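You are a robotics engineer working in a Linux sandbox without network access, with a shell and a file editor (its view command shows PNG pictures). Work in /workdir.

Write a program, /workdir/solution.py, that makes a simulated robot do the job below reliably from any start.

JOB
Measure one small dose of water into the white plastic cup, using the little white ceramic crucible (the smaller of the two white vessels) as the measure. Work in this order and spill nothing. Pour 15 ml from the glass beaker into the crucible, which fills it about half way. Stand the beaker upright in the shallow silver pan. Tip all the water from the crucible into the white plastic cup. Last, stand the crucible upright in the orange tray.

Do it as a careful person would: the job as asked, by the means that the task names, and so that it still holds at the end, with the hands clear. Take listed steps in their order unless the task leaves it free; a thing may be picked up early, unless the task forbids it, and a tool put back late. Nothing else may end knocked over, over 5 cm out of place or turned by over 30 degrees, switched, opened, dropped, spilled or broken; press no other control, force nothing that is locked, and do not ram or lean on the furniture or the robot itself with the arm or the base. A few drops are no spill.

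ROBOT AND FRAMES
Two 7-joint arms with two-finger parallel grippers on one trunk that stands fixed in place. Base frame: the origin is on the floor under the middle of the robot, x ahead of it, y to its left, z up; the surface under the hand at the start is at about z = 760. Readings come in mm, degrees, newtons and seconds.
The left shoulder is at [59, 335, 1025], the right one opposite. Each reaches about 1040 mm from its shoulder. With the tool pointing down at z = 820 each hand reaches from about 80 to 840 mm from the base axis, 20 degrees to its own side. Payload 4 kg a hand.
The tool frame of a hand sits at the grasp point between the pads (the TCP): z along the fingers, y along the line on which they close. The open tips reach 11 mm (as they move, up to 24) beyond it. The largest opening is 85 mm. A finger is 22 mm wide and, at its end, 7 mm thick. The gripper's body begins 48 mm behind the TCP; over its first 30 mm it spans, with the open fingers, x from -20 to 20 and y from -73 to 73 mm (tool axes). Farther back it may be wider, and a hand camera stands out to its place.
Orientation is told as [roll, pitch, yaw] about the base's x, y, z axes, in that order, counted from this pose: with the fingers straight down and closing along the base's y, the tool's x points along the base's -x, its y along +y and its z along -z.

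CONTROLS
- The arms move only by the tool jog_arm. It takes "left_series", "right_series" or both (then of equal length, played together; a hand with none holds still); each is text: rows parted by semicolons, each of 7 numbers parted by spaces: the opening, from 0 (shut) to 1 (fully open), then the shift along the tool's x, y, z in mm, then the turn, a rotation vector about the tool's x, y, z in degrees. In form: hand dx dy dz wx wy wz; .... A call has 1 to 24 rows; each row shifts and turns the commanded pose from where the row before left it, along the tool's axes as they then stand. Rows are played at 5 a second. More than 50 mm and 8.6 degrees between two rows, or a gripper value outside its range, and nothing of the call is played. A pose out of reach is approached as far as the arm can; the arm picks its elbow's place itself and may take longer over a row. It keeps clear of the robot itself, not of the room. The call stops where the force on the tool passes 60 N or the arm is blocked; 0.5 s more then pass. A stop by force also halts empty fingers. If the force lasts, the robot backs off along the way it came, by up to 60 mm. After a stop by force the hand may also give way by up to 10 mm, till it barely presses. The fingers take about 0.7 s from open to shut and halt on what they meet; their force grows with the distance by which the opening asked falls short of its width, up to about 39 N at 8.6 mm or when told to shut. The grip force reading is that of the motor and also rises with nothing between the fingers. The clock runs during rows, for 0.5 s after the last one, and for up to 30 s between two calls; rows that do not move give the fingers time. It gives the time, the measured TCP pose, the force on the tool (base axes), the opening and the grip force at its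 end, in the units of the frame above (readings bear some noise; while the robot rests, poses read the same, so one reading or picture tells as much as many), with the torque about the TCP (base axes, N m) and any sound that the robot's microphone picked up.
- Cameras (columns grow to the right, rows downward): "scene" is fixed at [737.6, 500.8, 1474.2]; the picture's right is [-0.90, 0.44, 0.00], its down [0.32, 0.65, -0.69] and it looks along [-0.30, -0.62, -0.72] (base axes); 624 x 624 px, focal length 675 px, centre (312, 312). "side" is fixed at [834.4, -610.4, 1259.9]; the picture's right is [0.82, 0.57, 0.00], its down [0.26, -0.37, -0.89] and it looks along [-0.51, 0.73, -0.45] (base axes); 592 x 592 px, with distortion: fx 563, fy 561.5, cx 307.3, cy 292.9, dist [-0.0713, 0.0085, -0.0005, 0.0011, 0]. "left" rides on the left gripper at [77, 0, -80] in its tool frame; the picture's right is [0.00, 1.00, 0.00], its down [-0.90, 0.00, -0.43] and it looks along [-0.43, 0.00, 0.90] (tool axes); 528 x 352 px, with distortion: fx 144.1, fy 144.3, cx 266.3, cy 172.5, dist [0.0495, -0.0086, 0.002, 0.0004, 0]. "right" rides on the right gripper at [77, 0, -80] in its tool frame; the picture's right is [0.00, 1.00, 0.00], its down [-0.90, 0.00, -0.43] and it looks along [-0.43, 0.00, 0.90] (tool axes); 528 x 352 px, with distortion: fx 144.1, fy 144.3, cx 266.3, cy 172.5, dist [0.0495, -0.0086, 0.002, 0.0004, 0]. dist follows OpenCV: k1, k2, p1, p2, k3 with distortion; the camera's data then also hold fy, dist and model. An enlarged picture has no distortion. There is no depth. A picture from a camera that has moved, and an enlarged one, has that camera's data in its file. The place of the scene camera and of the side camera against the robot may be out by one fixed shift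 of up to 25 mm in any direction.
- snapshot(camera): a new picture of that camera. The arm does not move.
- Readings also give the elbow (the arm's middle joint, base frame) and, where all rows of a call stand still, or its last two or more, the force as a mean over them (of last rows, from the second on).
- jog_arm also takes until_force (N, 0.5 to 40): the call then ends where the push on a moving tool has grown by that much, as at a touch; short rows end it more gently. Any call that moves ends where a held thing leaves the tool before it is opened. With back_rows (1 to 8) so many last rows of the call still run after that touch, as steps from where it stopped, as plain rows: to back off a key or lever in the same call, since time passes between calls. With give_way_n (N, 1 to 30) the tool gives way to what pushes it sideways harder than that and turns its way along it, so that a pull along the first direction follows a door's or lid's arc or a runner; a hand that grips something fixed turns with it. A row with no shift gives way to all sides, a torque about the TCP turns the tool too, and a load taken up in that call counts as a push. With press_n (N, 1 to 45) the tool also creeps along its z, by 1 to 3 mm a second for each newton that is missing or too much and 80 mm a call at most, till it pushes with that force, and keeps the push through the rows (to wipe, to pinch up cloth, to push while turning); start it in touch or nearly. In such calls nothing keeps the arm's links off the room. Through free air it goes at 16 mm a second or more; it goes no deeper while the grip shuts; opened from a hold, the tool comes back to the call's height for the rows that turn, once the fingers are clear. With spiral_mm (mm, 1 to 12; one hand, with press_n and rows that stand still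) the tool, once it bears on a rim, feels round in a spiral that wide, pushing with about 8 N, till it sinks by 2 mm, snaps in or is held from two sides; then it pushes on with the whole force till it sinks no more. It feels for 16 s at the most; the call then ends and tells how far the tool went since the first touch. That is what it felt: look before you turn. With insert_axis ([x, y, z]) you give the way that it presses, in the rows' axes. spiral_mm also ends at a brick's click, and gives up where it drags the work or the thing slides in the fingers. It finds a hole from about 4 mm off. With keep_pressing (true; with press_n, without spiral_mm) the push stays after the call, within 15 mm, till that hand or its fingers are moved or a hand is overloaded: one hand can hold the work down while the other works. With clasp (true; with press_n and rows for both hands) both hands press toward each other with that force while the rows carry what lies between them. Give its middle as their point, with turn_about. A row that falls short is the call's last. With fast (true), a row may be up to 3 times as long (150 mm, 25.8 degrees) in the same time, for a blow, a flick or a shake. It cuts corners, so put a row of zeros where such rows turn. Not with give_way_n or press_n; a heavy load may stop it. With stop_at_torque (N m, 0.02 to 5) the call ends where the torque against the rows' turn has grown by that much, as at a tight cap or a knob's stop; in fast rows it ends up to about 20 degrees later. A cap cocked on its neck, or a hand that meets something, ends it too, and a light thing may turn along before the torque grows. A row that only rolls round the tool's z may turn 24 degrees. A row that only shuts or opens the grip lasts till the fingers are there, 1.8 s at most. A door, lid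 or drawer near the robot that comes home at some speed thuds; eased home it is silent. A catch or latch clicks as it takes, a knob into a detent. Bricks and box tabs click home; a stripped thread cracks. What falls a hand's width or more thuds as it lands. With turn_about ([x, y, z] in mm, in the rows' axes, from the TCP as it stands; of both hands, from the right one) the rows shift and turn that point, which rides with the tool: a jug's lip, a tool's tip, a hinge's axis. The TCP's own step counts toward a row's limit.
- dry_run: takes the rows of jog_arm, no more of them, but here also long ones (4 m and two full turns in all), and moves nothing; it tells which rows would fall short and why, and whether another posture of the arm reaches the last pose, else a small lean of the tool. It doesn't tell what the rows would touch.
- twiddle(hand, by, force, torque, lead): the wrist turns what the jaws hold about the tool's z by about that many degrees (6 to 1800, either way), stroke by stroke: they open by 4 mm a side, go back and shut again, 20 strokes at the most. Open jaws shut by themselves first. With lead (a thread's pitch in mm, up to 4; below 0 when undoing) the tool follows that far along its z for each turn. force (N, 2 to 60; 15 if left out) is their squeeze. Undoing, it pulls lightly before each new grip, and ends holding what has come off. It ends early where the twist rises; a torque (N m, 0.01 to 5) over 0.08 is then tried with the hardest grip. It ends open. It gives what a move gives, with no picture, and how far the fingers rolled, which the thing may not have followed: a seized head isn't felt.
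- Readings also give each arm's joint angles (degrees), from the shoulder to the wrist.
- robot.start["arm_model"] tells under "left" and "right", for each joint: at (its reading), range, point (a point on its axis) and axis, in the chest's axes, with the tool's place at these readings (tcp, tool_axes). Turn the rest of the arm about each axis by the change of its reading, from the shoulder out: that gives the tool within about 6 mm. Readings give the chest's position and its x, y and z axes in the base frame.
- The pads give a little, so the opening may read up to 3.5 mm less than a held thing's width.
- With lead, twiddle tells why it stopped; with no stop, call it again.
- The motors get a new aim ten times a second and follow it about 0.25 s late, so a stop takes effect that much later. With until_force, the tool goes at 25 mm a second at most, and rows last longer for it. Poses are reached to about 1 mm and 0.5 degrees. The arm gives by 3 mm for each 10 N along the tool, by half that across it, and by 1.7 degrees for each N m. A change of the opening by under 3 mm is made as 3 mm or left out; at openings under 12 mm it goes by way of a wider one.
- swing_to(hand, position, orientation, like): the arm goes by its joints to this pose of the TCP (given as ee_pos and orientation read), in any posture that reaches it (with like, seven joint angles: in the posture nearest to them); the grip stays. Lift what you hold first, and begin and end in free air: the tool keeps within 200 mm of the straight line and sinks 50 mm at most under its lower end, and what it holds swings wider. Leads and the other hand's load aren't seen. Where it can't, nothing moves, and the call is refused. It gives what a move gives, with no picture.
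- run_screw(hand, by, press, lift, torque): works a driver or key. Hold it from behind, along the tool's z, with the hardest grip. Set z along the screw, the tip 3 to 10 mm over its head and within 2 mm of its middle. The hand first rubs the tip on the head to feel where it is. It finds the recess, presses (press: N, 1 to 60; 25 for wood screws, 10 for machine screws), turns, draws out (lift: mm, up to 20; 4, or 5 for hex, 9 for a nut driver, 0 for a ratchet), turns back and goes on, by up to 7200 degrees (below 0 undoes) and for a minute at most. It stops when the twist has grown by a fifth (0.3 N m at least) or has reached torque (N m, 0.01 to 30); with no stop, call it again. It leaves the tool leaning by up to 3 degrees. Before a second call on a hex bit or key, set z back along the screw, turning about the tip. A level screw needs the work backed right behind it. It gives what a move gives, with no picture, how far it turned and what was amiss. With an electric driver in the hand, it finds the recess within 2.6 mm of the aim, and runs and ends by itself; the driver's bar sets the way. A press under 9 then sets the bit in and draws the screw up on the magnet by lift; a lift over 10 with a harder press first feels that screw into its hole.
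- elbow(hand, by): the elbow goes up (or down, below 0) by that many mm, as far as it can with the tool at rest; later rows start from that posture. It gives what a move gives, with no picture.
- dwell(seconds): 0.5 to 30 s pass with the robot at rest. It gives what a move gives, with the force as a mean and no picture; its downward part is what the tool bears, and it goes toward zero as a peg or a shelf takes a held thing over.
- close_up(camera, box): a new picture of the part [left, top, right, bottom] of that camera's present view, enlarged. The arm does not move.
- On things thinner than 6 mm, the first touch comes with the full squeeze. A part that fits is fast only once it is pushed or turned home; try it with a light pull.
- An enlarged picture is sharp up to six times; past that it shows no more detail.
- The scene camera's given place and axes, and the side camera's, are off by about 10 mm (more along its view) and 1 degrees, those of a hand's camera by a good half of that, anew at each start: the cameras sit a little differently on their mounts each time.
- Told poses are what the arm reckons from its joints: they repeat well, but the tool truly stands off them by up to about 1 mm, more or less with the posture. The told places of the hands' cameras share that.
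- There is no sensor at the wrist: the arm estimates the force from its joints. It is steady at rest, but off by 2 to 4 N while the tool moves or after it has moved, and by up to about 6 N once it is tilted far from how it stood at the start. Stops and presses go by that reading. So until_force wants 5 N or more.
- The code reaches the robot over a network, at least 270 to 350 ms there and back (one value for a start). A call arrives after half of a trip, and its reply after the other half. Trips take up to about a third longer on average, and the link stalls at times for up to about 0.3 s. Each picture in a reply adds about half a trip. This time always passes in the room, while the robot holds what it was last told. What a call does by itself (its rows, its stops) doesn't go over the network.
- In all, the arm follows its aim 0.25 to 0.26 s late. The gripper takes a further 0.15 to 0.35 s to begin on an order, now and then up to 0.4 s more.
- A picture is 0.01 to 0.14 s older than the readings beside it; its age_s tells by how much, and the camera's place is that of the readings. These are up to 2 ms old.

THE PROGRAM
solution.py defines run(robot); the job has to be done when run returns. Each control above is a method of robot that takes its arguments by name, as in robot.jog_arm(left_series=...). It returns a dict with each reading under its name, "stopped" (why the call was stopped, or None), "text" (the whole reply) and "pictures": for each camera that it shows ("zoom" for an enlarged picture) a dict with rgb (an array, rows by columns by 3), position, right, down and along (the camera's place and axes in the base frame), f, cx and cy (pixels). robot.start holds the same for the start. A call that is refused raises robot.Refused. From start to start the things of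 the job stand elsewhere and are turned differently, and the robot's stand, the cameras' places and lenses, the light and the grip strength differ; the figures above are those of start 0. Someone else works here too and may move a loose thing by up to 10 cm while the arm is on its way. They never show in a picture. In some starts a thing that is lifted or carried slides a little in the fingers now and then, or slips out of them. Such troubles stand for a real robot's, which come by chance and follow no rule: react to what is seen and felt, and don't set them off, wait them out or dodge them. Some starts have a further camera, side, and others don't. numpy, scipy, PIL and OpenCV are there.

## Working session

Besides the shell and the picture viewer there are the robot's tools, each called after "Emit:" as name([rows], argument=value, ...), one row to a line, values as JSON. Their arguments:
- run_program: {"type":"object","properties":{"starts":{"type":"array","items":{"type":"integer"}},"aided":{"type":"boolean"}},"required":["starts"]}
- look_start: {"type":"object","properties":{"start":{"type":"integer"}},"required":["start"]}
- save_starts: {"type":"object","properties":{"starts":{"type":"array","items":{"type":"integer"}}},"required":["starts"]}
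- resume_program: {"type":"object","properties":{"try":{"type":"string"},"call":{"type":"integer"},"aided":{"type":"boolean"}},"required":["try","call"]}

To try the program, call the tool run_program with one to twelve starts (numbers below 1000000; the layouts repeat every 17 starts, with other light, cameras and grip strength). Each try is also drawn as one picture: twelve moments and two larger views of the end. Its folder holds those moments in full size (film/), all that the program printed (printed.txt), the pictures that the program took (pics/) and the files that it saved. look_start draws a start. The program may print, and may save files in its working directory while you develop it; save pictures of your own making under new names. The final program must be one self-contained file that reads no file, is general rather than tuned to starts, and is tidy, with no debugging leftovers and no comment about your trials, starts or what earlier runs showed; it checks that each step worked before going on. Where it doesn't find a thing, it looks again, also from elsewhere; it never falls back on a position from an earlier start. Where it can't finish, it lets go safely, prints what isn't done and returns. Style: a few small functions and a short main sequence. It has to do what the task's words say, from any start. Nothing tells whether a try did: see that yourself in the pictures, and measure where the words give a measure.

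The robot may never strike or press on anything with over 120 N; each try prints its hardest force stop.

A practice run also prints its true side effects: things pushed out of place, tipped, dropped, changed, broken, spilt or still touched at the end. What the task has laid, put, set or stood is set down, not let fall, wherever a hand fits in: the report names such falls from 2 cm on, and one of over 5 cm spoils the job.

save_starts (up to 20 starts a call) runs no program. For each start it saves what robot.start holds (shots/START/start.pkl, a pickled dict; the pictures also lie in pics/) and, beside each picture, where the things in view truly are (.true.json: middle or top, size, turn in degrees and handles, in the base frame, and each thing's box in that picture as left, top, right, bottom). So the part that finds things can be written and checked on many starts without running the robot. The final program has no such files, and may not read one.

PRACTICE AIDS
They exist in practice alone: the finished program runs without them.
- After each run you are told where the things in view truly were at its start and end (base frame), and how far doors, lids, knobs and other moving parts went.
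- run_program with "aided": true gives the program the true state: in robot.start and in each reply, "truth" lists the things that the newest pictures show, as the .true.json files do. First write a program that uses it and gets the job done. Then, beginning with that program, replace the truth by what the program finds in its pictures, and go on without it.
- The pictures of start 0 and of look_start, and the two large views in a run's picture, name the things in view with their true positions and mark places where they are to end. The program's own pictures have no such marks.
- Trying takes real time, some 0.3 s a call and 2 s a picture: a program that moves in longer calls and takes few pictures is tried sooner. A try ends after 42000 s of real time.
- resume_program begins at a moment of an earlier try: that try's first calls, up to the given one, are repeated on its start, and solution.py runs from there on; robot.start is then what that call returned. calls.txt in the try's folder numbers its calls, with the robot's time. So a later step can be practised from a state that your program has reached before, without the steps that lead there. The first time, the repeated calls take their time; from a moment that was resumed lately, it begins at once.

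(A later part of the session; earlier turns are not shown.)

```bash
cd /workdir && cat dev/parts/30_vision.py dev/parts/40_plan.py
```

```text
class View:
    """A picture and its camera, with the camera's known mounting error taken out."""

    def __init__(self, picture, error=np.zeros(6)):
        axes = np.stack([picture[key] for key in ("right", "down", "along")], 1)
        self.position = picture["position"] + axes @ error[:3]
        self.axes = axes @ Rotation.from_rotvec(error[3:], degrees=True).as_matrix()
        self.picture = picture

    def pixels(self, points):
        lens, local = self.picture, (points - self.position) @ self.axes
        x, y = np.moveaxis(local[..., :2] / np.maximum(local[..., 2:], 1), -1, 0)
        k1, k2, p1, p2 = lens.get("dist", np.zeros(4))[:4]
        square = np.minimum(x * x + y * y, 4)
        scale = 1 + k1 * square + k2 * square ** 2
        x, y = (x * scale + 2 * p1 * x * y + p2 * (square + 2 * x * x),
                y * scale + 2 * p2 * x * y + p1 * (square + 2 * y * y))
        return np.stack([lens["cx"] + lens["f"] * x, lens["cy"] + lens.get("fy", lens["f"]) * y], -1)

    def colours(self, points, blur=0.6):
        """The logarithm of red, green and blue at a grid of points; NaN outside the picture."""
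        image = cv2.GaussianBlur(np.log(self.picture["rgb"].astype("f4") + 20), (0, 0), blur)
        return cv2.remap(image, self.pixels(points).astype("f4"), None, cv2.INTER_LINEAR, borderValue=[np.nan] * 3)

    def onto(self, points, z):
        """Where the rays through the points meet the height z."""
        rays = points - self.position
        return self.position + rays * (z - self.position[2]) / rays[..., 2:]


def grid(low, high, cell, z):
    x, y = np.meshgrid(np.arange(low[0], high[0], cell), np.arange(low[1], high[1], cell))
    return np.stack([x, y, np.full_like(x, z)], -1, dtype=float)


def bench_edge(view):
    """The y at which the dark bench on the left begins."""
    points = grid((330, 330), (470, 430), 2, 900)
    grey = np.nan_to_num(np.median(view.colours(points).mean(2), 1))
    return points[np.argmax(grey[:-4] - grey[4:]) + 2, 0, 1]


def edge_ways(view, points):
    """For a grid of points, the direction of the edge there as a doubled angle; long where it is sharp."""
    grey = view.colours(points).mean(2)
    slope = np.nan_to_num(cv2.Sobel(grey, -1, 1, 0) + 1j * cv2.Sobel(grey, -1, 0, 1)) / 8
    ways = slope ** 2 / (cv2.GaussianBlur(abs(slope) ** 2, (0, 0), 3) + FAINT ** 2)
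    return ways / np.maximum(abs(ways), 1.5)


def rim_scores(view, thing, points, sizes=(1,), spout_at=None):
    """For each size and each point of a flat grid, how well sharp edges follow the thing's rim round it."""
    cell, ways = np.linalg.norm(points[0, 1] - points[0, 0]), edge_ways(view, points)
    reach = int((max(sizes) * thing.radius + thing.spout + thing.wall) / cell) + 2
    y, x = np.mgrid[-reach:reach + 1, -reach:reach + 1] * cell
    angles = np.arctan2(-y, -x)
    radii = thing.outline(np.degrees(angles), spout_at)
    rings = [np.exp(-((abs(np.hypot(x, y) - size * radii) - thing.wall / 2) / cell) ** 2) for size in sizes]
    return np.array([fftconvolve(ways, ring / ring.sum() * np.exp(-2j * angles), "same").real for ring in rings])


def orange(colours):
    red, green, blue = np.moveaxis(np.nan_to_num(colours), -1, 0)
    return (red - blue > 0.8) & (red - green > 0.25) & (green - blue > 0.15)


def presence(view, thing, points, cell):
    """For each point of a flat grid, how much it looks like the middle of the thing's top."""
    if thing.name == "tray":
        return cv2.GaussianBlur(orange(view.colours(points)).astype(float), (0, 0), 30 / cell)
    return rim_scores(view, thing, points)[0]


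def spot_rim(view, thing, centre, reach, slack, axes, spout_at):
    """The middle of the likeliest rim parallel to the plane of the axes, and its score."""
    cell = thing.radius / 70
    half = np.full(2, thing.radius * (1.15 + slack) + reach)
    local, sizes = grid(-half, half, cell, 0), np.linspace(1 - slack, 1 + slack, int(slack * 140) + 1)
    scores = rim_scores(view, thing, centre + local @ axes.T, sizes, spout_at)
    scores *= np.linalg.norm(local, axis=2) < reach
    outermost = scores * sizes[:, None, None] ** 2      # there are lesser rings inside a rim
    size, row, column = np.unravel_index(outermost.argmax(), scores.shape)
    return view.position + (centre + axes @ local[row, column] - view.position) / sizes[size], scores.max()


def trace_rim(view, centre, spokes, radii, wall):
    """Points along the middle of a rim that lies close to these radii, and how clear each is."""
    step = 0.125
    radii = radii[:, None] + np.arange(-20, 21) * step
    colours = view.colours(centre + radii[..., None] * spokes[:, None], blur=1.0)
    edges = np.nan_to_num(np.linalg.norm(np.gradient(colours, axis=1), axis=2))
    edges /= edges.max(1, keepdims=True) + 0.01
    both = sum(np.roll(edges, side * round(wall / 2 / step), axis=1) for side in (-1, 1))[:, 14:-14]
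    found = np.average(radii[:, 14:-14], 1, (both - both.min(1, keepdims=True)) ** 2 + 1e-9)
    return centre + found[:, None] * spokes, np.ptp(both, axis=1)


def fit_rim(view, thing, centre, reach, slack=0.03, axes=np.eye(3), spout_at=None):
    """The middle of the thing's rim near the centre, and a score up to 1.

    The rim may lie aside by the reach, and nearer or farther by the share `slack` of its distance.
    """
    def misses(middle):
        rays = points - view.position
        met = view.position + rays * ((middle - view.position) @ axes[:, 2] / (rays @ axes[:, 2]))[:, None]
        return (np.linalg.norm(met - middle, axis=1) - radii) * clear

    radii = thing.outline(ANGLES, spout_at)
    centre, score = spot_rim(view, thing, centre, reach, slack, axes, spout_at)
    for _ in range(2):
        points, clear = trace_rim(view, centre, AROUND @ axes.T, radii, thing.wall)
        centre = least_squares(misses, centre, loss="cauchy", f_scale=0.15).x
    return centre, score


def fit_tray(view, tray):
    """The middle of the tray's rim, its heading, and a score up to 1 for its size."""
    points = grid(tray.xy - 130, tray.xy + 130, 1, tray.top[2])
    covered = orange(view.colours(points)) & orange(view.colours(points - (tray.height - 2) * UP))
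    if not covered.any():
        return tray.top, tray.heading, 0.0
    patches = cv2.connectedComponents(covered.astype("u1"))[1]
    footprint = points[patches == np.bincount(patches[covered]).argmax()]
    middle, sides, angle = cv2.minAreaRect(footprint[:, :2].astype("f4"))
    misfit = np.abs(np.sort(sides) - 2 * np.sort(tray.half) - 2 * tray.radius).max()
    return np.r_[middle, tray.top[2]], angle + 90 * (sides[1] > sides[0]), 1 - misfit / 15


def spout_scores(view, thing, rim):
    """For each of the ANGLES, how well the rim slants there as on the two flanks of a spout."""
    angles, radii = np.mgrid[0:360:0.5, thing.radius - 4:thing.radius + 8:0.3]
    slant = edge_ways(view, rim + radii[..., None] * flat(angles)).imag
    outline = thing.outline(angles, 0)
    flanks = -np.gradient(outline, axis=0) * np.exp(-((radii - outline) / thing.wall) ** 2)
    return np.array([np.sum(slant * np.roll(flanks, int(2 * at), 0)) for at in ANGLES]) / abs(flanks).sum()


def water_depth(view, vessel, rim, axes=np.eye(3)):
    """How far below the rim the water crosses the vessel's axis, and how clear its bluish edge is."""
    depths = np.arange(3, 0.8 * vessel.height, 0.1)[:, None, None]
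    spokes = AROUND @ axes.T
    spokes -= axes[:, 2] * spokes[:, 2:] / axes[2, 2]
    inside, outside = (rim - depths * axes[:, 2] + (vessel.bore - vessel.taper * depths + side) * spokes
                       for side in (-0.4, 0.4))
    step = view.colours(inside, blur=1.0) - view.colours(outside, blur=1.0)
    bluer = np.clip(step[..., 2] - step[..., 0], -0.15, 0.15)
    if not vessel.spout:
        bluer[np.linalg.norm(view.onto(outside, rim[2]) - rim, axis=2) > vessel.bore] = np.nan
    scores = np.nansum(bluer, 1) / (np.isfinite(bluer).sum(1) + 10)
    return depths.flat[scores.argmax()], scores.max()


@dataclass
class Step:
    """A step of the job: the ways in which the arm could do it, and what to do along the chosen one."""
    paths: Callable
    target: object
    action: Callable = None


@dataclass
class Course:
    """A rehearsed way through one or more steps."""
    pose: np.ndarray
    joints: np.ndarray
    grip: Grip
    cost: float = 0.0
    leeway: float = np.inf
    legs: list = field(default_factory=list)        # (swivel of the elbow, path, grip) for each step


def headings(pose, step=15):
    """Headings that the wrist may be able to turn to."""
    return pose[3] + np.arange(-270, 271, step)


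def between(pose, end, share):
    """A waypoint in front of the wall cabinet, with a share of the turn done."""
    x, y = (pose[:2] + end[:2]) / 2
    return np.r_[min(x, 390), np.clip(y, -220, 220), ALOFT, pose[3:] + share * (end - pose)[3:]]


def short_of(grip, target, heading):
    """The pose aloft from which the target shows beyond the held vessel."""
    return at_height(grip.above(target.xy - (60 + 1.5 * grip.lean) * flat(heading)[:2], 0, heading), ALOFT)


def tilts(vessel):
    """Those on the way to pouring: carried, waiting, and on to the steepest."""
    steep = (vessel.brim, vessel.brim + 12) if vessel.spout else (50, 80, 110)
    return max(vessel.brim - 20, 0), max(vessel.brim - 9, 0), *steep


def tilted(grip, target, heading, tilt):
    """The pose that has the held vessel's lip over the target, as low as is safe."""
    vessel, (cos, sin) = grip.thing, cos_sin(tilt)
    reach = vessel.radius + vessel.wall / 2 + vessel.spout
    if vessel.spout:
        height = max(3 + vessel.height * cos - vessel.spout * sin, target.height + 12) + max(0, 38 - tilt)
    else:
        height = target.height + max(5 + vessel.height * cos - 8 * sin, 10)
    lip = np.r_[target.xy, TABLE + height] - 3 * flat(heading)
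    return grip.pose(lip - reach * (cos * flat(heading) - sin * UP), heading, tilt)


def free_paths(end, pose, grip):
    """To a pose, with whatever is held kept upright."""
    end = np.r_[end[:4], grip.lean] if grip else end
    for share in (0.1, 0.5, 0.9):
        yield [between(pose, end, share), end], grip, abs(share - 0.5) / 100


def grasp_paths(vessel, pose, _):
    """Over the vessel, down beside it, and in along the fingers."""
    turns = vessel.heading + np.array([-360, 0, 360]) if vessel.spout else headings(pose, 20)
    leans = (30, 40, 20, 10, 0) if vessel.spout else (45, 35, 55)
    for heading, lean, share in product(turns, leans, (0.2, 0.8)):
        grip = Grip(vessel, lean, vessel.hold * tool_axes(np.array([0, lean]))[2])
        held = grip.above(vessel.xy, vessel.foot, heading)
        near = backed_off(held, 75)
        over = at_height(near, ALOFT)
        if abs(heading - pose[3]) < 330:
            yield [between(pose, over, share), over, near, held], grip, abs(lean - leans[0]) / 100


def pour_paths(target, pose, grip):
    """Across upright, round to a heading while beginning to tip, down, over, and back."""
    for heading, swing in product(headings(pose), (-70, 0, 70)):
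        curve = [tilted(grip, target, heading, tilt) for tilt in tilts(grip.thing)]
        turned = at_height(curve[0], ALOFT)
        path = [at_height(pose, ALOFT), short_of(grip, target, heading + swing), turned, *curve, curve[0], turned]
        yield path, grip, abs(swing) / 1000


def place_paths(target, pose, grip):
    """Upright, across to where the target is in view, over it, down, and out."""
    for heading, swing in product(headings(pose), (-70, 0, 70)):
        risen = np.r_[pose[:2], ALOFT, pose[3] + swing, grip.lean]
        down = grip.above(target.xy, target.floor, heading)
        out = backed_off(down, 75)
        path = [risen, short_of(grip, target, heading), at_height(down, ALOFT), down, out, at_height(out, ALOFT)]
        yield path, grip, abs(swing) / 1000


def rehearse_step(arm, courses, step):
    """Extends each course by each path. Keeps the best few for each way of holding the vessel."""
    swivels = (0, -20, 20) if courses[0].grip else (0, -20, 20, -40, 40, -70, 70)
    trials = [(course, swivel, np.array([course.pose, *path]), grip, bias) for course in courses
              for path, grip, bias in step.paths(step.target, course.pose, course.grip) for swivel in swivels]
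    vessel, load = trials[0][3] and trials[0][3].thing, None
    others = [thing for thing in arm.things if thing is not vessel]
    if courses[0].grip:
        depths = np.linspace(0.2, 0.85, 3)[:, None] * vessel.height
        spots = [grip.rim - depths * grip.up for _, _, _, grip, _ in trials]
        load = np.array(spots), vessel.radius + 4, [thing for thing in others if thing is not step.target]
    joints, leeway, travel = arm.rehearse(
        np.array([trial[0].joints for trial in trials]), np.array([trial[1] for trial in trials], float),
        np.array([trial[2] for trial in trials]), others, vessel.gape if vessel else 85, load)
    costs = np.exp(-np.maximum(leeway, -5) / 12) + np.maximum(-leeway, 0) / 2 + travel / 2500
    longer = [Course(path[-1], end, grip, course.cost + bias + cost, min(course.leeway, least),
                     course.legs + [(swivel, path[1:], grip)])
              for (course, swivel, path, grip, bias), end, least, cost in zip(trials, joints, leeway, costs)]
    kept = {}
    for course in sorted(longer, key=lambda course: course.cost):
        kind = kept.setdefault(course.grip and course.grip.lean, [])
        if len(kind) < 3 and all(abs(course.pose[3] - other.pose[3]) > 40 for other in kind):
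            kind.append(course)
    best = sorted((course for kind in kept.values() for course in kind), key=lambda course: course.cost)
    return [course for course in best if course.cost < best[0].cost + 3][:8]


def best_course(arm, steps):
    """The safest way through the steps from where the arm is."""
    courses = [Course(arm.pose, arm.read("joint angles"), arm.grip)]
    for step in steps:
        courses = rehearse_step(arm, courses, step)
    return courses[0]


def begin(arm, steps):
    """Readies the elbow for the first of the steps. Gives its path and the grip."""
    course = best_course(arm, steps)
    if course.leeway < -10:
        raise Trouble(f"the {arm.side} arm has no clear way")
    swivel, path, grip = course.legs[0]
    arm.swing(*arm.swivelled(arm.read("joint angles")[None], arm.pose[None], np.array([swivel])))
    return path, grip


def travel(arm, pose):
    arm.go(*begin(arm, [Step(free_paths, pose * arm.mirror)])[0])


def park(arm):
    """Takes the arm out of the way, and unwinds its joints."""
    travel(arm, REST)
    if np.abs(arm.read("joint angles") - REST_JOINTS).max() > 20:
        arm.swing(REST_JOINTS)
```

```bash
cd /workdir && cat dev/parts/50_look.py dev/parts/60_job.py; cat dev/harness.py
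```

```text
def fixed_views(robot):
    return [View(robot.snapshot(camera=name)["pictures"][name])
            for name in ("scene", "side") if name in robot.start["pictures"]]


def guess(views, thing, others):
    """Puts the thing where it shows best in all the views, apart from where the others stand."""
    points, votes = grid(*WORK_AREA, 2, TABLE + thing.height), 0
    slop = cv2.getStructuringElement(cv2.MORPH_ELLIPSE, (19, 19))
    for view in views:
        votes = votes + cv2.GaussianBlur(cv2.dilate(presence(view, thing, points, 2), slop), (0, 0), 3)
    for other in others:
        votes[other.outside(points) < thing.radius] = -np.inf
    thing.xy, thing.foot, thing.spout_votes = points.reshape(-1, 3)[votes.argmax(), :2], 0.0, 0


def sight(arm, thing, reach, sure=SURE):
    """Measures a standing thing within reach of its last place. Gives the view and the rim, if it shows."""
    view = arm.close_up(thing.top, thing.radius + np.hypot(*thing.half) + 0.8 * reach)
    if view is None:
        return None
    if thing.name == "tray":
        rim, heading, score = fit_tray(view, thing)
    else:
        (rim, score), heading = fit_rim(view, thing, thing.top, reach, 0.03 if arm.mount_error.any() else 0.06), 0
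    if score < sure:
        return None
    if thing.spout:
        thing.spout_votes = 0.6 * thing.spout_votes + spout_scores(view, thing, rim)
        heading = ANGLES[thing.spout_votes.argmax()]
        depth, clear = water_depth(view, thing, fit_rim(view, thing, rim, 3, spout_at=heading)[0])
        thing.depths += [depth] * int(clear / 0.025)
    thing.xy, thing.heading = view.onto(rim, thing.top[2])[:2], wrap(heading)
    return view, rim


def calibrate(arm, sightings):
    """Finds how the camera is really mounted, from things seen from several sides."""
    def misses(unknown):
        result = [unknown[:6] / [5, 5, 5, 0.5, 0.5, 0.5]]
        for thing, view, rim in sightings:
            seen, true = (rim - view.position) @ view.axes, View(view.picture, unknown[:6])
            place = np.r_[unknown[6:].reshape(-1, 2)[arm.things.index(thing)], thing.top[2]]
            ray, distance = (place - true.position) @ true.axes, np.linalg.norm(seen)
            result += [np.cross(ray, seen) / distance / 0.6, [100 * (np.linalg.norm(ray) / distance - 1)]]
        return np.concatenate(result)

    unknown = np.r_[np.zeros(6), np.ravel([thing.xy for thing in arm.things])]
    for loss in ("soft_l1", "cauchy"):
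        unknown = least_squares(misses, unknown, loss=loss).x
    arm.mount_error = unknown[:6]
    for thing, xy in zip(arm.things, unknown[6:].reshape(-1, 2)):
        thing.xy = xy


def survey(arms):
    """Finds all the things, and calibrates each hand's camera on them."""
    robot, things, seen = arms[0].robot, arms[0].things, set()
    views = [View(picture) for picture in robot.start["pictures"].values()]
    for index, thing in enumerate(things):
        guess(views, thing, things[:index])
    for arm in arms:
        arm.go(np.r_[350, arm.position[1:], TOUR[-1, 3:]] * [1, 1, 1, arm.mirror[3], 1])
        park(arm)
    views += fixed_views(robot)
    for arm in arms:
        sightings = []
        for pose in TOUR:
            travel(arm, pose)
            views.append(arm.snapshot())
            for index, thing in enumerate(things):
                if thing not in seen:
                    guess(views, thing, {*seen, *things[:index]})
                sighting = sight(arm, thing, 30)
                if sighting:
                    seen.add(thing)
                    sightings += [] if thing.name == "tray" else [(thing, *sighting)]
        calibrate(arm, sightings)
        park(arm)
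    for thing in set(things) - seen:
        arm = arms[0] if thing.xy[1] > 0 else arms[1]
        find(arm, thing)
        park(arm)


def find(arm, thing):
    """Looks for a thing at its last place and all over the desk, from here and then from elsewhere."""
    others = [other for other in arm.things if other is not thing and not (arm.grip and other is arm.grip.thing)]
    last, views = (thing.xy, thing.foot), []
    for lookout in (None, READY, *TOUR):
        if lookout is not None:
            with suppress(Trouble):
                travel(arm, lookout)
        thing.xy, thing.foot = last
        if sight(arm, thing, 20):
            return
        views += [arm.snapshot(), *fixed_views(arm.robot)]
        guess(views, thing, others)
        if sight(arm, thing, 30):
            return
    raise Trouble(f"the {thing.name} is not to be seen")


def confirm(arm, thing, shift=15, sure=SURE):
    """Measures a thing again, and makes sure that it stands within the shift of its last place."""
    last = thing.xy
    sighting = sight(arm, thing, 15, sure)
    if not sighting or np.linalg.norm(thing.xy - last) > shift:
        raise Moved(f"the {thing.name} is not where it was")
    return sighting


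def check_grip(arm):
    """Measures where the vessel sits in the hand. Gives the view, its rim and its axes."""
    grip, vessel = arm.grip, arm.grip.thing
    rim, axes = arm.position + arm.axes @ grip.rim, arm.axes @ tool_axes(np.array([0, grip.lean])).T
    view = arm.close_up(rim, vessel.radius + 12)
    rim, score = fit_rim(view, vessel, rim, 12, 0.12, axes, 0)
    in_hand = (rim - arm.position) @ arm.axes * [1, 0, 1]
    slide = np.linalg.norm(in_hand - vessel.hold * grip.up)
    if score < 0.8 * SURE or slide > vessel.hold / 3 + 4 or abs(arm.read("gripper_width") - 2 * vessel.radius) > 6:
        raise Slipped(f"the {vessel.name} has slipped")
    grip.rim = in_hand
    return view, rim, axes


def rise(arm):
    """Brings the hand aloft from wherever it is, and what it holds upright."""
    if arm.grip:
        arm.go(at_height(arm.pose, ALOFT), mm=14)
        arm.go(np.r_[arm.pose[:4], arm.grip.lean])
    elif arm.pose[2] < ALOFT - 5:
        arm.go(backed_off(arm.pose, min(75, ALOFT - arm.pose[2])), mm=15)
        arm.go(at_height(arm.pose, ALOFT))


def touch_down(arm, down, margin):
    """Lowers the vessel by feel from the margin over the pose. Gives how much higher it came to stand."""
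    arm.go(at_height(down, max(arm.pose[2], down[2])), at_height(down, min(arm.pose[2], down[2] + margin)))
    arm.glide(at_height(down, down[2] - 7), mm=margin / 8, until_force=6)
    return arm.pose[2] - down[2]


def release(arm):
    arm.set_fingers(arm.grip.thing.gape)
    arm.grip = None
    rise(arm)


def put_back(arm):
    """Stands whatever is still in the hand where it was taken from, and lets go."""
    grip, vessel = arm.grip, arm.grip.thing
    if arm.read("gripper_width") > vessel.radius:
        if np.linalg.norm(arm.position[:2] - vessel.xy) > 20:
            rise(arm)
            path, _ = begin(arm, [Step(place_paths, Thing("spot", xy=vessel.xy, floor=vessel.foot))])
            arm.go(*path[:3])
        touch_down(arm, grip.above(vessel.xy, vessel.foot, arm.pose[3]), 45)
    release(arm)


def take(arm, vessel, path, grip):
    """Grasps the vessel and lifts it, looking at each stage."""
    heading = path[-1][3]
    arm.set_fingers(vessel.gape)
    arm.go(*path[:2])
    confirm(arm, vessel)
    if vessel.spout:
        heading += wrap(vessel.heading - heading)
    if abs(heading - path[-1][3]) > 12:
        raise Moved("the spout points another way")
    arm.go(backed_off(grip.above(vessel.xy, vessel.foot, heading), 75))
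    confirm(arm, vessel)
    held = grip.above(vessel.xy, vessel.foot, heading)
    arm.go(backed_off(held, 70))
    if not arm.glide(held, mm=8, until_force=10):
        raise Moved(f"something is in the way to the {vessel.name}")
    confirm(arm, vessel, shift=4)
    arm.set_fingers(0)
    arm.grip = grip
    for height, speed in ((held[2] + 15, 5), (held[2] + 40, 8), (ALOFT, 14)):
        arm.glide(at_height(held, height), mm=speed)
        check_grip(arm)


def hover(arm, target, path):
    """Brings the held vessel's lip over the target, tipped not quite enough to run. Gives the heading."""
    heading = path[2][3]
    arm.go(*path[:2])
    confirm(arm, target)
    check_grip(arm)
    carried, waiting = (tilted(arm.grip, target, heading, tilt) for tilt in tilts(arm.grip.thing)[:2])
    arm.go(at_height(carried, ALOFT))
    check_grip(arm)
    arm.go(carried, waiting, mm=12, degrees=3)
    return heading


def content(crucible, view, rim, axes=np.eye(3)):
    """Reads the crucible's level. Gives its water in ml."""
    depth, clear = water_depth(view, crucible, rim, axes)
    crucible.depths = [depth] if clear > 0.03 else []
    return CRUCIBLE_VOLUME - crucible.room(depth) if crucible.depths else 0.0


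def burst(arm, crucible, heading, beyond):
    """Tips the beaker briskly so many degrees beyond where the water reaches its lip, and back."""
    waiting, peak = tilts(arm.grip.thing)[1], arm.grip.thing.brim + beyond
    series = [*np.arange(peak, waiting, -3)[::-1], *np.arange(peak, waiting, -4), waiting]
    arm.play([tilted(arm.grip, crucible, heading, tilt) for tilt in series])


def beyond_for(volume):
    """The size of the burst that pours this volume."""
    return 2.3 + (volume / 0.073) ** 0.4


def measure_out(arm, crucible, path, grip):
    """Pours the dose in bursts. Each falls a little short, and what it gave corrects the next."""
    beaker, heading, correction = grip.thing, hover(arm, crucible, path), 0.0
    volume = content(crucible, *confirm(arm, crucible))
    for _ in range(6):
        if volume > DOSE - 1.3:
            break
        check_grip(arm)
        arm.go(tilted(grip, crucible, heading, tilts(beaker)[1]), mm=5)
        confirm(arm, crucible, shift=3)
        beyond = beyond_for(0.9 * (DOSE - volume)) + correction
        burst(arm, crucible, heading, beyond)
        arm.robot.dwell(seconds=1)
        gained = max(content(crucible, *confirm(arm, crucible)) - volume, 0)
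        correction = min(beyond - beyond_for(gained), correction + 1.5)
        beaker.depths = [beaker.depth + gained / beaker.room(1)]
        volume += gained
    print(f"{volume:.1f} ml are in the crucible")
    if volume <= DOSE - 1.3:
        raise Trouble("the crucible does not fill")
    arm.go(tilted(grip, crucible, heading, tilts(beaker)[0]), path[-1], mm=12, degrees=3)


def tip_out(arm, cup, path, grip):
    """Empties the crucible into the cup."""
    crucible, heading = grip.thing, hover(arm, cup, path)
    for _ in range(3):
        check_grip(arm)
        confirm(arm, cup, sure=0.6 * SURE)
        curve = [tilted(grip, cup, heading, tilt) for tilt in tilts(crucible)[1:]]
        arm.go(curve[0], mm=5)
        arm.glide(*curve[1:], mm=12, degrees=5)
        arm.robot.dwell(seconds=3)
        arm.glide(*curve[::-1], mm=12, degrees=7)
        if content(crucible, *check_grip(arm)) < 1:
            return arm.go(path[-1])
    raise Trouble("the crucible does not empty")


def stand(arm, base, path, grip):
    """Stands the held vessel on the base, lets go, and sees that it is there."""
    vessel = grip.thing
    arm.go(*path[:2])
    if base.height:
        confirm(arm, base)
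    check_grip(arm)
    down = grip.above(base.xy, base.floor, path[3][3])
    arm.go(at_height(down, ALOFT), at_height(down, down[2] + 40))
    check_grip(arm)
    if touch_down(arm, grip.above(base.xy, base.floor, path[3][3]), 14) > 6:
        raise Moved(f"something is in the way over the {base.name}")
    vessel.xy, vessel.foot, vessel.spout_votes = base.xy, base.floor, 0
    release(arm)
    find(arm, vessel)
    if base.height:
        arm.go(path[1])
        find(arm, base)
        if base.outside(vessel.top) > -0.9 * vessel.radius:
            vessel.foot = 0.0
            raise Moved(f"the {vessel.name} is not in the {base.name}")


def handle(arm, vessel, steps):
    """Takes the vessel and does the steps with it, striking off each that is done."""
    grasp = Step(grasp_paths, vessel, take)
    travel(arm, READY)
    for _ in range(12):
        step = steps[0] if arm.grip else grasp
        path, grip = begin(arm, steps if arm.grip else [grasp, *steps])
        try:
            step.action(arm, step.target, path, grip)
        except Moved as trouble:
            print(f"Looking again: {trouble}")
            rise(arm)
            find(arm, step.target)
        except Slipped as trouble:
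            print(f"Taking it afresh: {trouble}")
            put_back(arm)
            find(arm, vessel)
        else:
            if step is not grasp:
                steps.pop(0)
        if not steps:
            travel(arm, READY)
            return park(arm)
    raise Trouble(f"the {vessel.name} gives too much trouble")


def fitter_arm(arms, vessel, steps):
    """The arm that has the safer way through the steps, and its leeway."""
    courses = [best_course(arm, [Step(free_paths, READY * arm.mirror), Step(grasp_paths, vessel), *steps])
               for arm in arms]
    arm, course = min(zip(arms, courses), key=lambda pair: pair[1].cost)
    return arm, course.leeway


def free_spot(things):
    """A clear place on the desk that both arms reach well."""
    points = grid((440, -150), (560, 50), 10, TABLE).reshape(-1, 3)
    room = np.min([thing.outside(points) for thing in things], 0)
    best = np.argmax(np.minimum(room, 100) - np.linalg.norm(points[:, :2] - [480, -60], axis=1) / 5)
    return Thing("spot", xy=points[best, :2])


def run(robot):
    tray = Thing("tray", 3, 24, 2, floor=4, half=(53.5, 33.5))
    beaker = Thing("beaker", 34.5, 95, 1.7, spout=3.7, bore=33, hold=27)
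    pan = Thing("pan", 44.3, 15, 0.7, floor=4)
    cup = Thing("cup", 31.6, 61, 0.8)
    crucible = Thing("crucible", 20.15, 40, 1.4, bore=17.95, taper=0.115, hold=9)
    things = [tray, beaker, pan, cup, crucible]
    arms = [Arm(robot, side, things) for side in ("left", "right")]
    with_beaker = [Step(pour_paths, crucible, measure_out), Step(place_paths, pan, stand)]
    with_crucible = [Step(pour_paths, cup, tip_out), Step(place_paths, tray, stand)]
    try:
        survey(arms)
        if fitter_arm(arms, beaker, with_beaker)[1] < 0:
            closer = [Step(place_paths, free_spot(things), stand)]
            handle(fitter_arm(arms, crucible, closer)[0], crucible, closer)
        handle(fitter_arm(arms, beaker, with_beaker)[0], beaker, with_beaker)
        handle(fitter_arm(arms, crucible, with_crucible)[0], crucible, with_crucible)
    except (Trouble, robot.Refused) as trouble:
        print(f"Stopped: {trouble}. Not done:",
              ", ".join(f"{step.action.__name__} ({step.target.name})" for step in with_beaker + with_crucible))
        for arm in arms:
            with suppress(Trouble, robot.Refused):
                put_back(arm) if arm.grip else rise(arm)
import sys,pickle,time,os,shutil,importlib.util,traceback; sys.path.insert(0,'/workdir/dev')
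import numpy as np
shutil.copy('/workdir/dev/sol.py','sol_used.py')
spec=importlib.util.spec_from_file_location('sol','sol_used.py'); sol=importlib.util.module_from_spec(spec); sys.modules['sol']=sol; spec.loader.exec_module(sol)
NM={'beaker':'lab beaker','crucible':'crucible','cup':'plastic cup','pan':'weighing pan','tray':'small sample tray'}
np.set_printoptions(suppress=True,precision=1,linewidth=250)
START=int(os.getcwd().split('start')[-1].split('_')[0])
class S: stack=[]; R=None; ctx={}; last={}
def log(*a): print(S.R.n,'%.0f'%S.R.last['clock'],'/'.join(S.stack),*a,file=S.R.ev,flush=True)
class Proxy:
    def __init__(s,robot):
        s.r=robot; s.start=robot.start; s.Refused=robot.Refused; s.n=0; s.truth={}; s.last=robot.start; s.log=open('log.txt','w'); s.ev=open('ev.txt','w'); s.see(robot.start)
        pickle.dump(robot.start,open('start.pkl','wb'))
    def see(s,r):
        t=r.get('truth') or []
        if isinstance(t,dict): t=t.get('things',[])
        for x in t: s.truth[x['name']]=x
    def __getattr__(s,name):
        def call(**kw):
            try: r=getattr(s.r,name)(**kw)
            except s.Refused as e: log('REFUSED',name,e); raise
            s.n+=1; s.see(r)
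            if r.get('pictures'):
                pickle.dump(dict(pic=list(r['pictures'].values())[0],state={k:v for k,v in s.last.items() if k!='pictures'},truth=dict(s.truth),kw=kw,ctx=dict(S.ctx)),open('p%03d_%s_%s_%s.pkl'%(s.n,'-'.join(x[:5] for x in S.stack),kw['camera'],S.ctx.get('name','')),'wb'))
            else:
                s.last=r; h=kw.get('hand') or ('left' if 'left_series' in kw else 'right')
                if h+'_ee_pos' in r: print(s.n,'%.1f'%r['clock'],'/'.join(S.stack),name,h,r[h+'_ee_pos'],r[h+'_orientation'],r[h+'_joint angles'],r[h+'_gripper_width'],r[h+'_wrist_force'],r['stopped'],r.get('sound',''),file=s.log,flush=True)
                if r['stopped'] and 'touch_down' not in S.stack: log('STOPPED',r['stopped'])
            return r
        return call
def hook(name,before=None,after=None,push=True):
    f=getattr(sol,name)
    def g(*a,**k):
        if push: S.stack.append(name)
        try:
            if before: before(*a,**k)
            r=f(*a,**k)
            if after: after(r,*a,**k)
            return r
        except sol.Trouble as e:
            if not getattr(e,'told',0): e.told=1; log('RAISE',type(e).__name__,e)
            raise
        finally:
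            if push: S.stack.pop()
    setattr(sol,name,g)
def true_xy(t):
    x=S.R.truth.get(NM.get(t.name))
    return None if not x else np.array(x['centre'][:2])-(2*sol.flat(x['yaw']+180)[:2] if t.spout else 0)
def thingd(t): return dict(t.__dict__,depths=list(t.depths))
def b_sight(arm,t,reach,*a,**k): S.ctx=dict(name=t.name,thing=thingd(t),err=arm.mount_error,reach=reach); S.last.clear()
def a_sight(r,arm,t,*a,**k):
    q=true_xy(t); x=S.R.truth.get(NM[t.name])
    log('sight',arm.side[0],t.name,'OK' if r else 'no','sc %.2f'%S.last.get('sc',-1),t.xy,'' if q is None else 'err %s'%(t.xy-q),'dz %.1f'%(r[1][2]-t.top[2]) if r else '',
        ('head %.0f/%.0f depth %s'%(t.heading,sol.wrap(x['yaw']+180) if x else 999,S.last.get('wd')) if r and t.spout else '')); S.ctx={}
def a_fit(r,*a,**k): S.last.setdefault('sc',r[-1]); S.last['c']=r[0]
def a_wd(r,*a,**k): S.last['wd']='%.1f(%.0f)'%(r[0],r[1]*1000)
def b_grip(arm): g=arm.grip; S.ctx=dict(name=g.thing.name,thing=thingd(g.thing),err=arm.mount_error,grip=(g.lean,g.rim)); S.last.clear(); S.arm=arm
def a_grip(r,arm):
    g=arm.grip; x=S.R.truth.get(NM[g.thing.name]); ax=r[2]; e=''
    if x: e='err %s tilt %s/%.0f'%(ax.T@(r[1]-(np.array(x['centre'])+ax[:,2]*(g.thing.height/2+.3)-(2*ax[:,0] if g.thing.spout else 0))),x.get('tilt'),g.lean-arm.pose[4])
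    log('grip',g.thing.name,'sc %.2f'%S.last['sc'],'slide',sol.tool_axes(np.array([0,g.lean]))@(g.rim-g.thing.hold*g.up),'w',arm.read('gripper_width'),e); S.ctx={}
def a_course(c,arm,steps):
    if len(steps)>1 or c.grip or c.leeway<5: log('plan',arm.side,'cost %.2f lee %.0f lean %s'%(c.cost,c.leeway,c.grip and c.grip.lean),*['(%d h%d)'%(l,p[-1][3]) for l,p,g in c.legs])
def install():
    for n in('survey','find','take','measure_out','tip_out','stand','put_back'): hook(n)
    hook('sight',b_sight,a_sight,False); hook('check_grip',b_grip,a_grip,False)
    hook('fit_rim',None,a_fit,False); hook('fit_tray',None,a_fit,False); hook('water_depth',None,a_wd,False)
    hook('guess',None,lambda r,v,t,o: (true_xy(t) is None or np.linalg.norm(t.xy-true_xy(t))>25 or 'find' in S.stack) and log('guess',t.name,t.xy,true_xy(t)),False)
    hook('calibrate',None,lambda r,arm,s: log('calib',arm.side,len(s),arm.mount_error,*[(t.xy-true_xy(t)) for t in arm.things if true_xy(t) is not None]),False)
    hook('best_course',None,a_course,False)
    hook('content',None,lambda r,*a: log('CONTENT %.1f'%r,S.last['wd']),False)
    hook('burst',lambda arm,c,h,b: log('BURST beyond %.1f brim %.1f depth %.1f'%(b,arm.grip.thing.brim,arm.grip.thing.depth)))
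    hook('touch_down',None,lambda r,arm,*a: log('touch %.1f'%r,arm.reading['stopped']))
def run(robot):
    install(); S.R=Proxy(robot); t0=time.time()
    try: sol.run(S.R)
    except Exception: traceback.print_exc(file=sys.stdout); raise
    print('calls',S.R.n,'clock %.0f'%S.R.last['clock'],'real %.0f'%(time.time()-t0))
```

```bash
cd /workdir && ls runs | tail -12; for s in 6 10 11; do echo == $s; grep -v '^[0-9]* [0-9]* survey' runs/011_start$s/ev.txt | cut -c1-190; done
```

```text
010_start1
010_start11
010_start15
010_start16
010_start4
010_start6
011_start10
011_start11
011_start2
011_start33
011_start4
011_start6
== 6
57 101  plan left cost 0.73 lee 18 lean 30 (0 h-45) (0 h-81) (0 h-21) (0 h-21)
57 101  plan right cost 1.06 lee 13 lean 10 (0 h45) (0 h-81) (0 h114) (20 h99)
57 101  plan left cost 0.73 lee 18 lean 30 (0 h-45) (0 h-81) (0 h-21) (0 h-21)
57 101  plan right cost 1.06 lee 13 lean 10 (0 h45) (0 h-81) (0 h114) (20 h99)
59 117  plan left cost 0.64 lee 18 lean 30 (0 h-81) (0 h-21) (0 h-21)
63 126 take sight l beaker OK sc 0.56 [389.6  12.1] err [-1.1  1.1] dz -1.5 head -81/-81 depth 44.5(118)
65 128 take sight l beaker OK sc 0.58 [389.6  12.1] err [-1.1  1.1] dz -1.7 head -81/-81 depth 44.3(116)
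68 134 take sight l beaker OK sc 0.51 [389.5  12.5] err [-1.2  1.5] dz -0.4 head -81/-81 depth 45.4(86)
71 139 take grip beaker sc 0.52 slide [-1.   0.  -0.8] w 70.1 err [-2.2 -1.1 -1.1] tilt 0/0
73 141 take grip beaker sc 0.54 slide [-1.   0.  -1.1] w 70.1 err [-1.8 -1.2 -1.3] tilt 0/0
75 144 take grip beaker sc 0.52 slide [-0.9  0.  -0.8] w 70.1 err [-1.6 -1.2 -0.7] tilt 0/-0
75 144  plan left cost 0.52 lee 17 lean 30 (0 h-21) (0 h-21)
78 148 measure_out sight l crucible OK sc 0.48 [379.8 -85.3] err [-1.2  0.7] dz 0.9 
79 148 measure_out grip beaker sc 0.51 slide [-0.9  0.  -0.1] w 70.1 err [-1.6 -0.5 -0.6] tilt 0/0
81 154 measure_out grip beaker sc 0.41 slide [-0.4  0.  -0.6] w 70.1 err [-0.8  0.3 -1.6] tilt 29/29
84 160 measure_out sight l crucible OK sc 0.43 [380.4 -85.9] err [-0.6  0.1] dz 0.6 
84 160 measure_out CONTENT 0.0 25.0(-0)
85 160 measure_out grip beaker sc 0.34 slide [-0.4  0.  -0.7] w 70.1 err [-1.   0.3 -1.5] tilt 40/41
87 163 measure_out sight l crucible OK sc 0.44 [380.2 -86.1] err [-0.8 -0.1] dz 0.8 
87 163 measure_out/burst BURST beyond 10.4 brim 49.4 depth 44.5
90 169 measure_out sight l crucible OK sc 0.40 [380.4 -85.9] err [-0.6  0.1] dz 0.6 
90 169 measure_out CONTENT 11.7 16.0(100)
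91 169 measure_out grip beaker sc 0.34 slide [-0.5  0.  -0.7] w 70.1 err [-0.5 -0.4 -1.3] tilt 40/41
93 171 measure_out sight l crucible OK sc 0.42 [380.5 -86. ] err [-0.5 -0. ] dz 0.3 
93 171 measure_out/burst BURST beyond 7.1 brim 51.4 depth 47.9
96 177 measure_out sight l crucible OK sc 0.41 [380.4 -86.2] err [-0.6 -0.2] dz 0.4 
96 177 measure_out CONTENT 16.3 10.6(123)
98 182  plan left cost 0.29 lee 17 lean 30 (0 h-21)
101 190 stand sight l pan OK sc 0.57 [ 655.7 -167.5] err [-1.3  0.5] dz -1.1 
102 190 stand grip beaker sc 0.50 slide [-0.9  0.  -0.6] w 70.1 err [-1.9 -0.5 -1.3] tilt 0/-0
105 196 stand grip beaker sc 0.50 slide [-0.6  0.  -1. ] w 70.1 err [-1.1  0.  -1.6] tilt 0/-0
108 204 stand/touch_down touch -1.3 stopped in row 19 (left hand): the force on the tool changed by as much as was asked; the commanded pose now lies on the row's line, as far along as the t
112 210 stand/find sight l beaker OK sc 0.58 [ 656.3 -167.5] err [-0.9  0.8] dz -2.4 head -21/-22 depth 49.9(110)
114 213 stand/find sight l pan OK sc 0.40 [ 656.8 -168.2] err [-0.2 -0.2] dz 2.7 
118 224  plan left cost 63973.94 lee -127942 lean 35 (0 h-45) (0 h-75) (0 h-120) (-20 h-315)
118 224  plan right cost 65507.16 lee -130424 lean 35 (0 h45) (0 h95) (0 h65) (20 h-160)
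120 252  plan left cost 63867.86 lee -127730 lean 35 (0 h-95) (0 h-110) (0 h25)
== 10
53 95  plan left cost 0.64 lee 25 lean 40 (0 h-45) (0 h-105) (0 h-90) (0 h-60)
53 95  plan right cost 0.97 lee 18 lean 30 (0 h45) (-20 h-105) (-20 h90) (-20 h-15)
53 95  plan left cost 0.64 lee 25 lean 40 (0 h-45) (0 h-105) (0 h-90) (0 h-60)
53 95  plan right cost 0.97 lee 18 lean 30 (0 h45) (-20 h-105) (-20 h90) (-20 h-15)
55 112  plan left cost 0.54 lee 25 lean 40 (0 h-105) (0 h-90) (0 h-60)
59 122 take sight l beaker OK sc 0.54 [ 547.6 -174. ] err [ 0.1 -0.9] dz 1.1 head -105/-106 depth 45.1(59)
61 124 take sight l beaker OK sc 0.55 [ 547.4 -174.3] err [-0.1 -1.3] dz 1.3 head -108/-106 depth 45.1(59)
64 130 take sight l beaker OK sc 0.55 [ 547.3 -174.6] err [-0.2 -1.5] dz -0.2 head -108/-106 depth 40.7(36)
67 136 take grip beaker sc 0.54 slide [-0.5  0.   1.9] w 69.8 err [ 0.5 -0.5  1.2] tilt 1/0
69 138 take grip beaker sc 0.55 slide [-0.6  0.   1.6] w 69.8 err [ 1.  -0.2  1. ] tilt 1/0
71 141 take grip beaker sc 0.56 slide [-0.9  0.   1.5] w 69.8 err [ 1.  -1.   1.1] tilt 0/-0
71 141  plan left cost 0.31 lee 27 lean 40 (0 h-90) (0 h-60)
74 149 measure_out sight l crucible OK sc 0.46 [425.5  -9.4] err [ 0.5 -1.4] dz -0.3 
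75 149 measure_out grip beaker sc 0.52 slide [-0.2  0.   1.5] w 69.8 err [ 1.  -1.2  0.4] tilt 0/-0
77 153 measure_out grip beaker sc 0.50 slide [-0.6  0.   2. ] w 69.8 err [ 0.6 -1.2  1.7] tilt 30/30
80 159 measure_out sight l crucible OK sc 0.38 [424.1  -9.8] err [-0.9 -1.8] dz 0.2 
80 159 measure_out CONTENT 0.0 10.9(2)
81 159 measure_out grip beaker sc 0.45 slide [-0.6  0.   1.9] w 69.8 err [ 0.7 -1.2  1.4] tilt 41/41
83 162 measure_out sight l crucible OK sc 0.38 [424.2  -9.9] err [-0.8 -1.9] dz 0.4 
83 162 measure_out/burst BURST beyond 10.4 brim 49.7 depth 45.1
86 168 measure_out sight l crucible OK sc 0.36 [424.4  -9.9] err [-0.6 -1.9] dz 0.1 
86 168 measure_out CONTENT 14.8 12.3(80)
88 173  plan left cost 0.14 lee 28 lean 40 (0 h-60)
91 181 stand sight l pan OK sc 0.52 [757.8 -29. ] err [ 0.8 -1. ] dz 1.2 
92 181 stand grip beaker sc 0.50 slide [-0.7  0.   2. ] w 69.8 err [ 1.3 -1.2  1.2] tilt 0/-0
95 187 stand grip beaker sc 0.52 slide [-0.8  0.   1.8] w 69.8 err [ 0.8 -0.9  0.9] tilt 0/-0
98 195 stand/touch_down touch 1.6 stopped in row 17 (left hand): the force on the tool changed by as much as was asked; the commanded pose now lies on the row's line, as far along as the too
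102 202 stand/find sight l beaker OK sc 0.53 [758.1 -29.5] err [ 0.1 -1.3] dz 0.6 head -60/-61 depth 49.9(53)
104 204 stand/find sight l pan OK sc 0.48 [763.7 -23. ] err [6.7 5. ] dz -5.4 
108 215  plan left cost 207681.21 lee -415357 lean 45 (0 h-45) (0 h25) (-20 h40) (-20 h-170)
108 215  plan right cost 209347.33 lee -418336 lean 45 (0 h45) (0 h95) (-20 h-40) (0 h50)
110 250  plan left cost 207665.44 lee -415325 lean 45 (-40 h5) (0 h50) (0 h-9)
== 11
56 101  plan left cost 0.96 lee 14 lean 30 (0 h-45) (0 h-63) (20 h-3) (0 h-33)
56 101  plan right cost 153.46 lee -202 lean 10 (0 h45) (0 h-63) (-20 h162) (-20 h-78)
56 101  plan left cost 0.96 lee 14 lean 30 (0 h-45) (0 h-63) (20 h-3) (0 h-33)
56 101  plan right cost 153.46 lee -202 lean 10 (0 h45) (0 h-63) (-20 h162) (-20 h-78)
58 114  plan left cost 0.86 lee 14 lean 30 (0 h-63) (20 h-3) (0 h-33)
62 122 take sight l beaker OK sc 0.53 [434.8  29.6] err [-0.3  0.8] dz -1.4 head -63/-63 depth 43.0(51)
64 124 take sight l beaker OK sc 0.57 [434.8  29.6] err [-0.3  0.8] dz -1.1 head -63/-63 depth 43.5(56)
67 130 take sight l beaker OK sc 0.56 [434.1  30.2] err [-1.   1.4] dz -0.2 head -63/-63 depth 45.3(43)
70 135 take grip beaker sc 0.55 slide [-0.6  0.  -0.2] w 70.1 err [-0.6 -0.1 -0.1] tilt 0/-0
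72 138 take grip beaker sc 0.57 slide [-0.8  0.   0. ] w 70.1 err [-1.2 -0.6  0.2] tilt 1/0
74 140 take grip beaker sc 0.60 slide [-0.6  0.   0.1] w 70.1 err [-1.5  0.1 -0. ] tilt 0/-0
74 140  plan left cost 0.69 lee 14 lean 30 (-20 h-3) (0 h-33)
79 151 measure_out sight l crucible OK sc 0.53 [580.  192.8] err [ 0.  -0.2] dz 0.8 
80 151 measure_out grip beaker sc 0.54 slide [-0.4  0.   0.5] w 70.1 err [-0.2 -0.5  0.2] tilt 0/-0
82 155 measure_out grip beaker sc 0.41 slide [-0.8  0.  -0.1] w 70.1 err [-0.6 -0.4 -0.4] tilt 30/30
85 161 measure_out sight l crucible OK sc 0.60 [580.  192.6] err [-0.  -0.4] dz 1.1 
85 161 measure_out CONTENT 0.0 15.8(7)
86 161 measure_out grip beaker sc 0.38 slide [-0.7  0.  -4.2] w 70.1 err [-2.2  0.4 -2.8] tilt 38/41
88 163 measure_out sight l crucible OK sc 0.55 [580.  192.7] err [-0.  -0.3] dz 0.9 
88 163 measure_out/burst BURST beyond 10.4 brim 49.5 depth 44.7
91 169 measure_out sight l crucible OK sc 0.58 [579.9 192.5] err [-0.1 -0.5] dz 0.9 
91 169 measure_out CONTENT 0.0 29.3(22)
92 169 measure_out grip beaker sc 0.33 slide [-0.3  0.  -2. ] w 70.1 err [-2.3 -0.4 -0.9] tilt 38/41
94 172 measure_out sight l crucible OK sc 0.61 [580.  192.9] err [ 0.  -0.1] dz 0.9 
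94 172 measure_out/burst BURST beyond 11.9 brim 49.5 depth 44.7
97 178 measure_out sight l crucible OK sc 0.60 [579.9 192.6] err [-0.1 -0.4] dz 1.0 
97 178 measure_out CONTENT 11.8 15.9(46)
98 178 measure_out grip beaker sc 0.34 slide [-0.4  0.  -2.3] w 70.1 err [-2.2  0.1 -1. ] tilt 38/40
100 180 measure_out sight l crucible OK sc 0.57 [580.1 192.6] err [ 0.1 -0.4] dz 0.8 
100 180 measure_out/burst BURST beyond 8.6 brim 51.6 depth 48.1
103 186 measure_out sight l crucible OK sc 0.56 [579.8 192.8] err [-0.2 -0.2] dz 0.9 
103 186 measure_out CONTENT 14.4 12.8(50)
105 192  plan left cost 0.28 lee 18 lean 30 (0 h-33)
109 202 stand sight l pan OK sc 0.67 [ 651.7 -199.9] err [-0.3  0.1] dz -0.8 
110 202 stand grip beaker sc 0.49 slide [ 0.7  0.  -3.4] w 69.1 err [-3.  -0.6 -0. ] tilt 6/-0
113 207 stand grip beaker sc 0.50 slide [ 1.3  0.  -3.7] w 69.1 err [-2.3 -0.2  0. ] tilt 6/-0
116 215 stand/touch_down touch 3.1 stopped in row 14 (left hand): the force on the tool changed by as much as was asked; the commanded pose now lies on the row's line, as far along as the to
120 221 stand/find sight l beaker OK sc 0.52 [ 653.9 -202. ] err [-0.3  0.2] dz -1.1 head -24/-23 depth 44.3(41)
122 223 stand/find sight l pan OK sc 0.41 [ 653.7 -200.8] err [-0.3  0.2] dz -0.2 
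127 240  plan left cost 189977.37 lee -379946 lean 35 (0 h-45) (0 h-35) (-20 h-65) (20 h-200)
127 240  plan right cost 191676.99 lee -382792 lean 45 (0 h45) (0 h55) (0 h40) (-20 h-50)
129 274  plan left cost 189899.57 lee -379791 lean 35 (0 h-34) (-20 h-64) (0 h-304)
```

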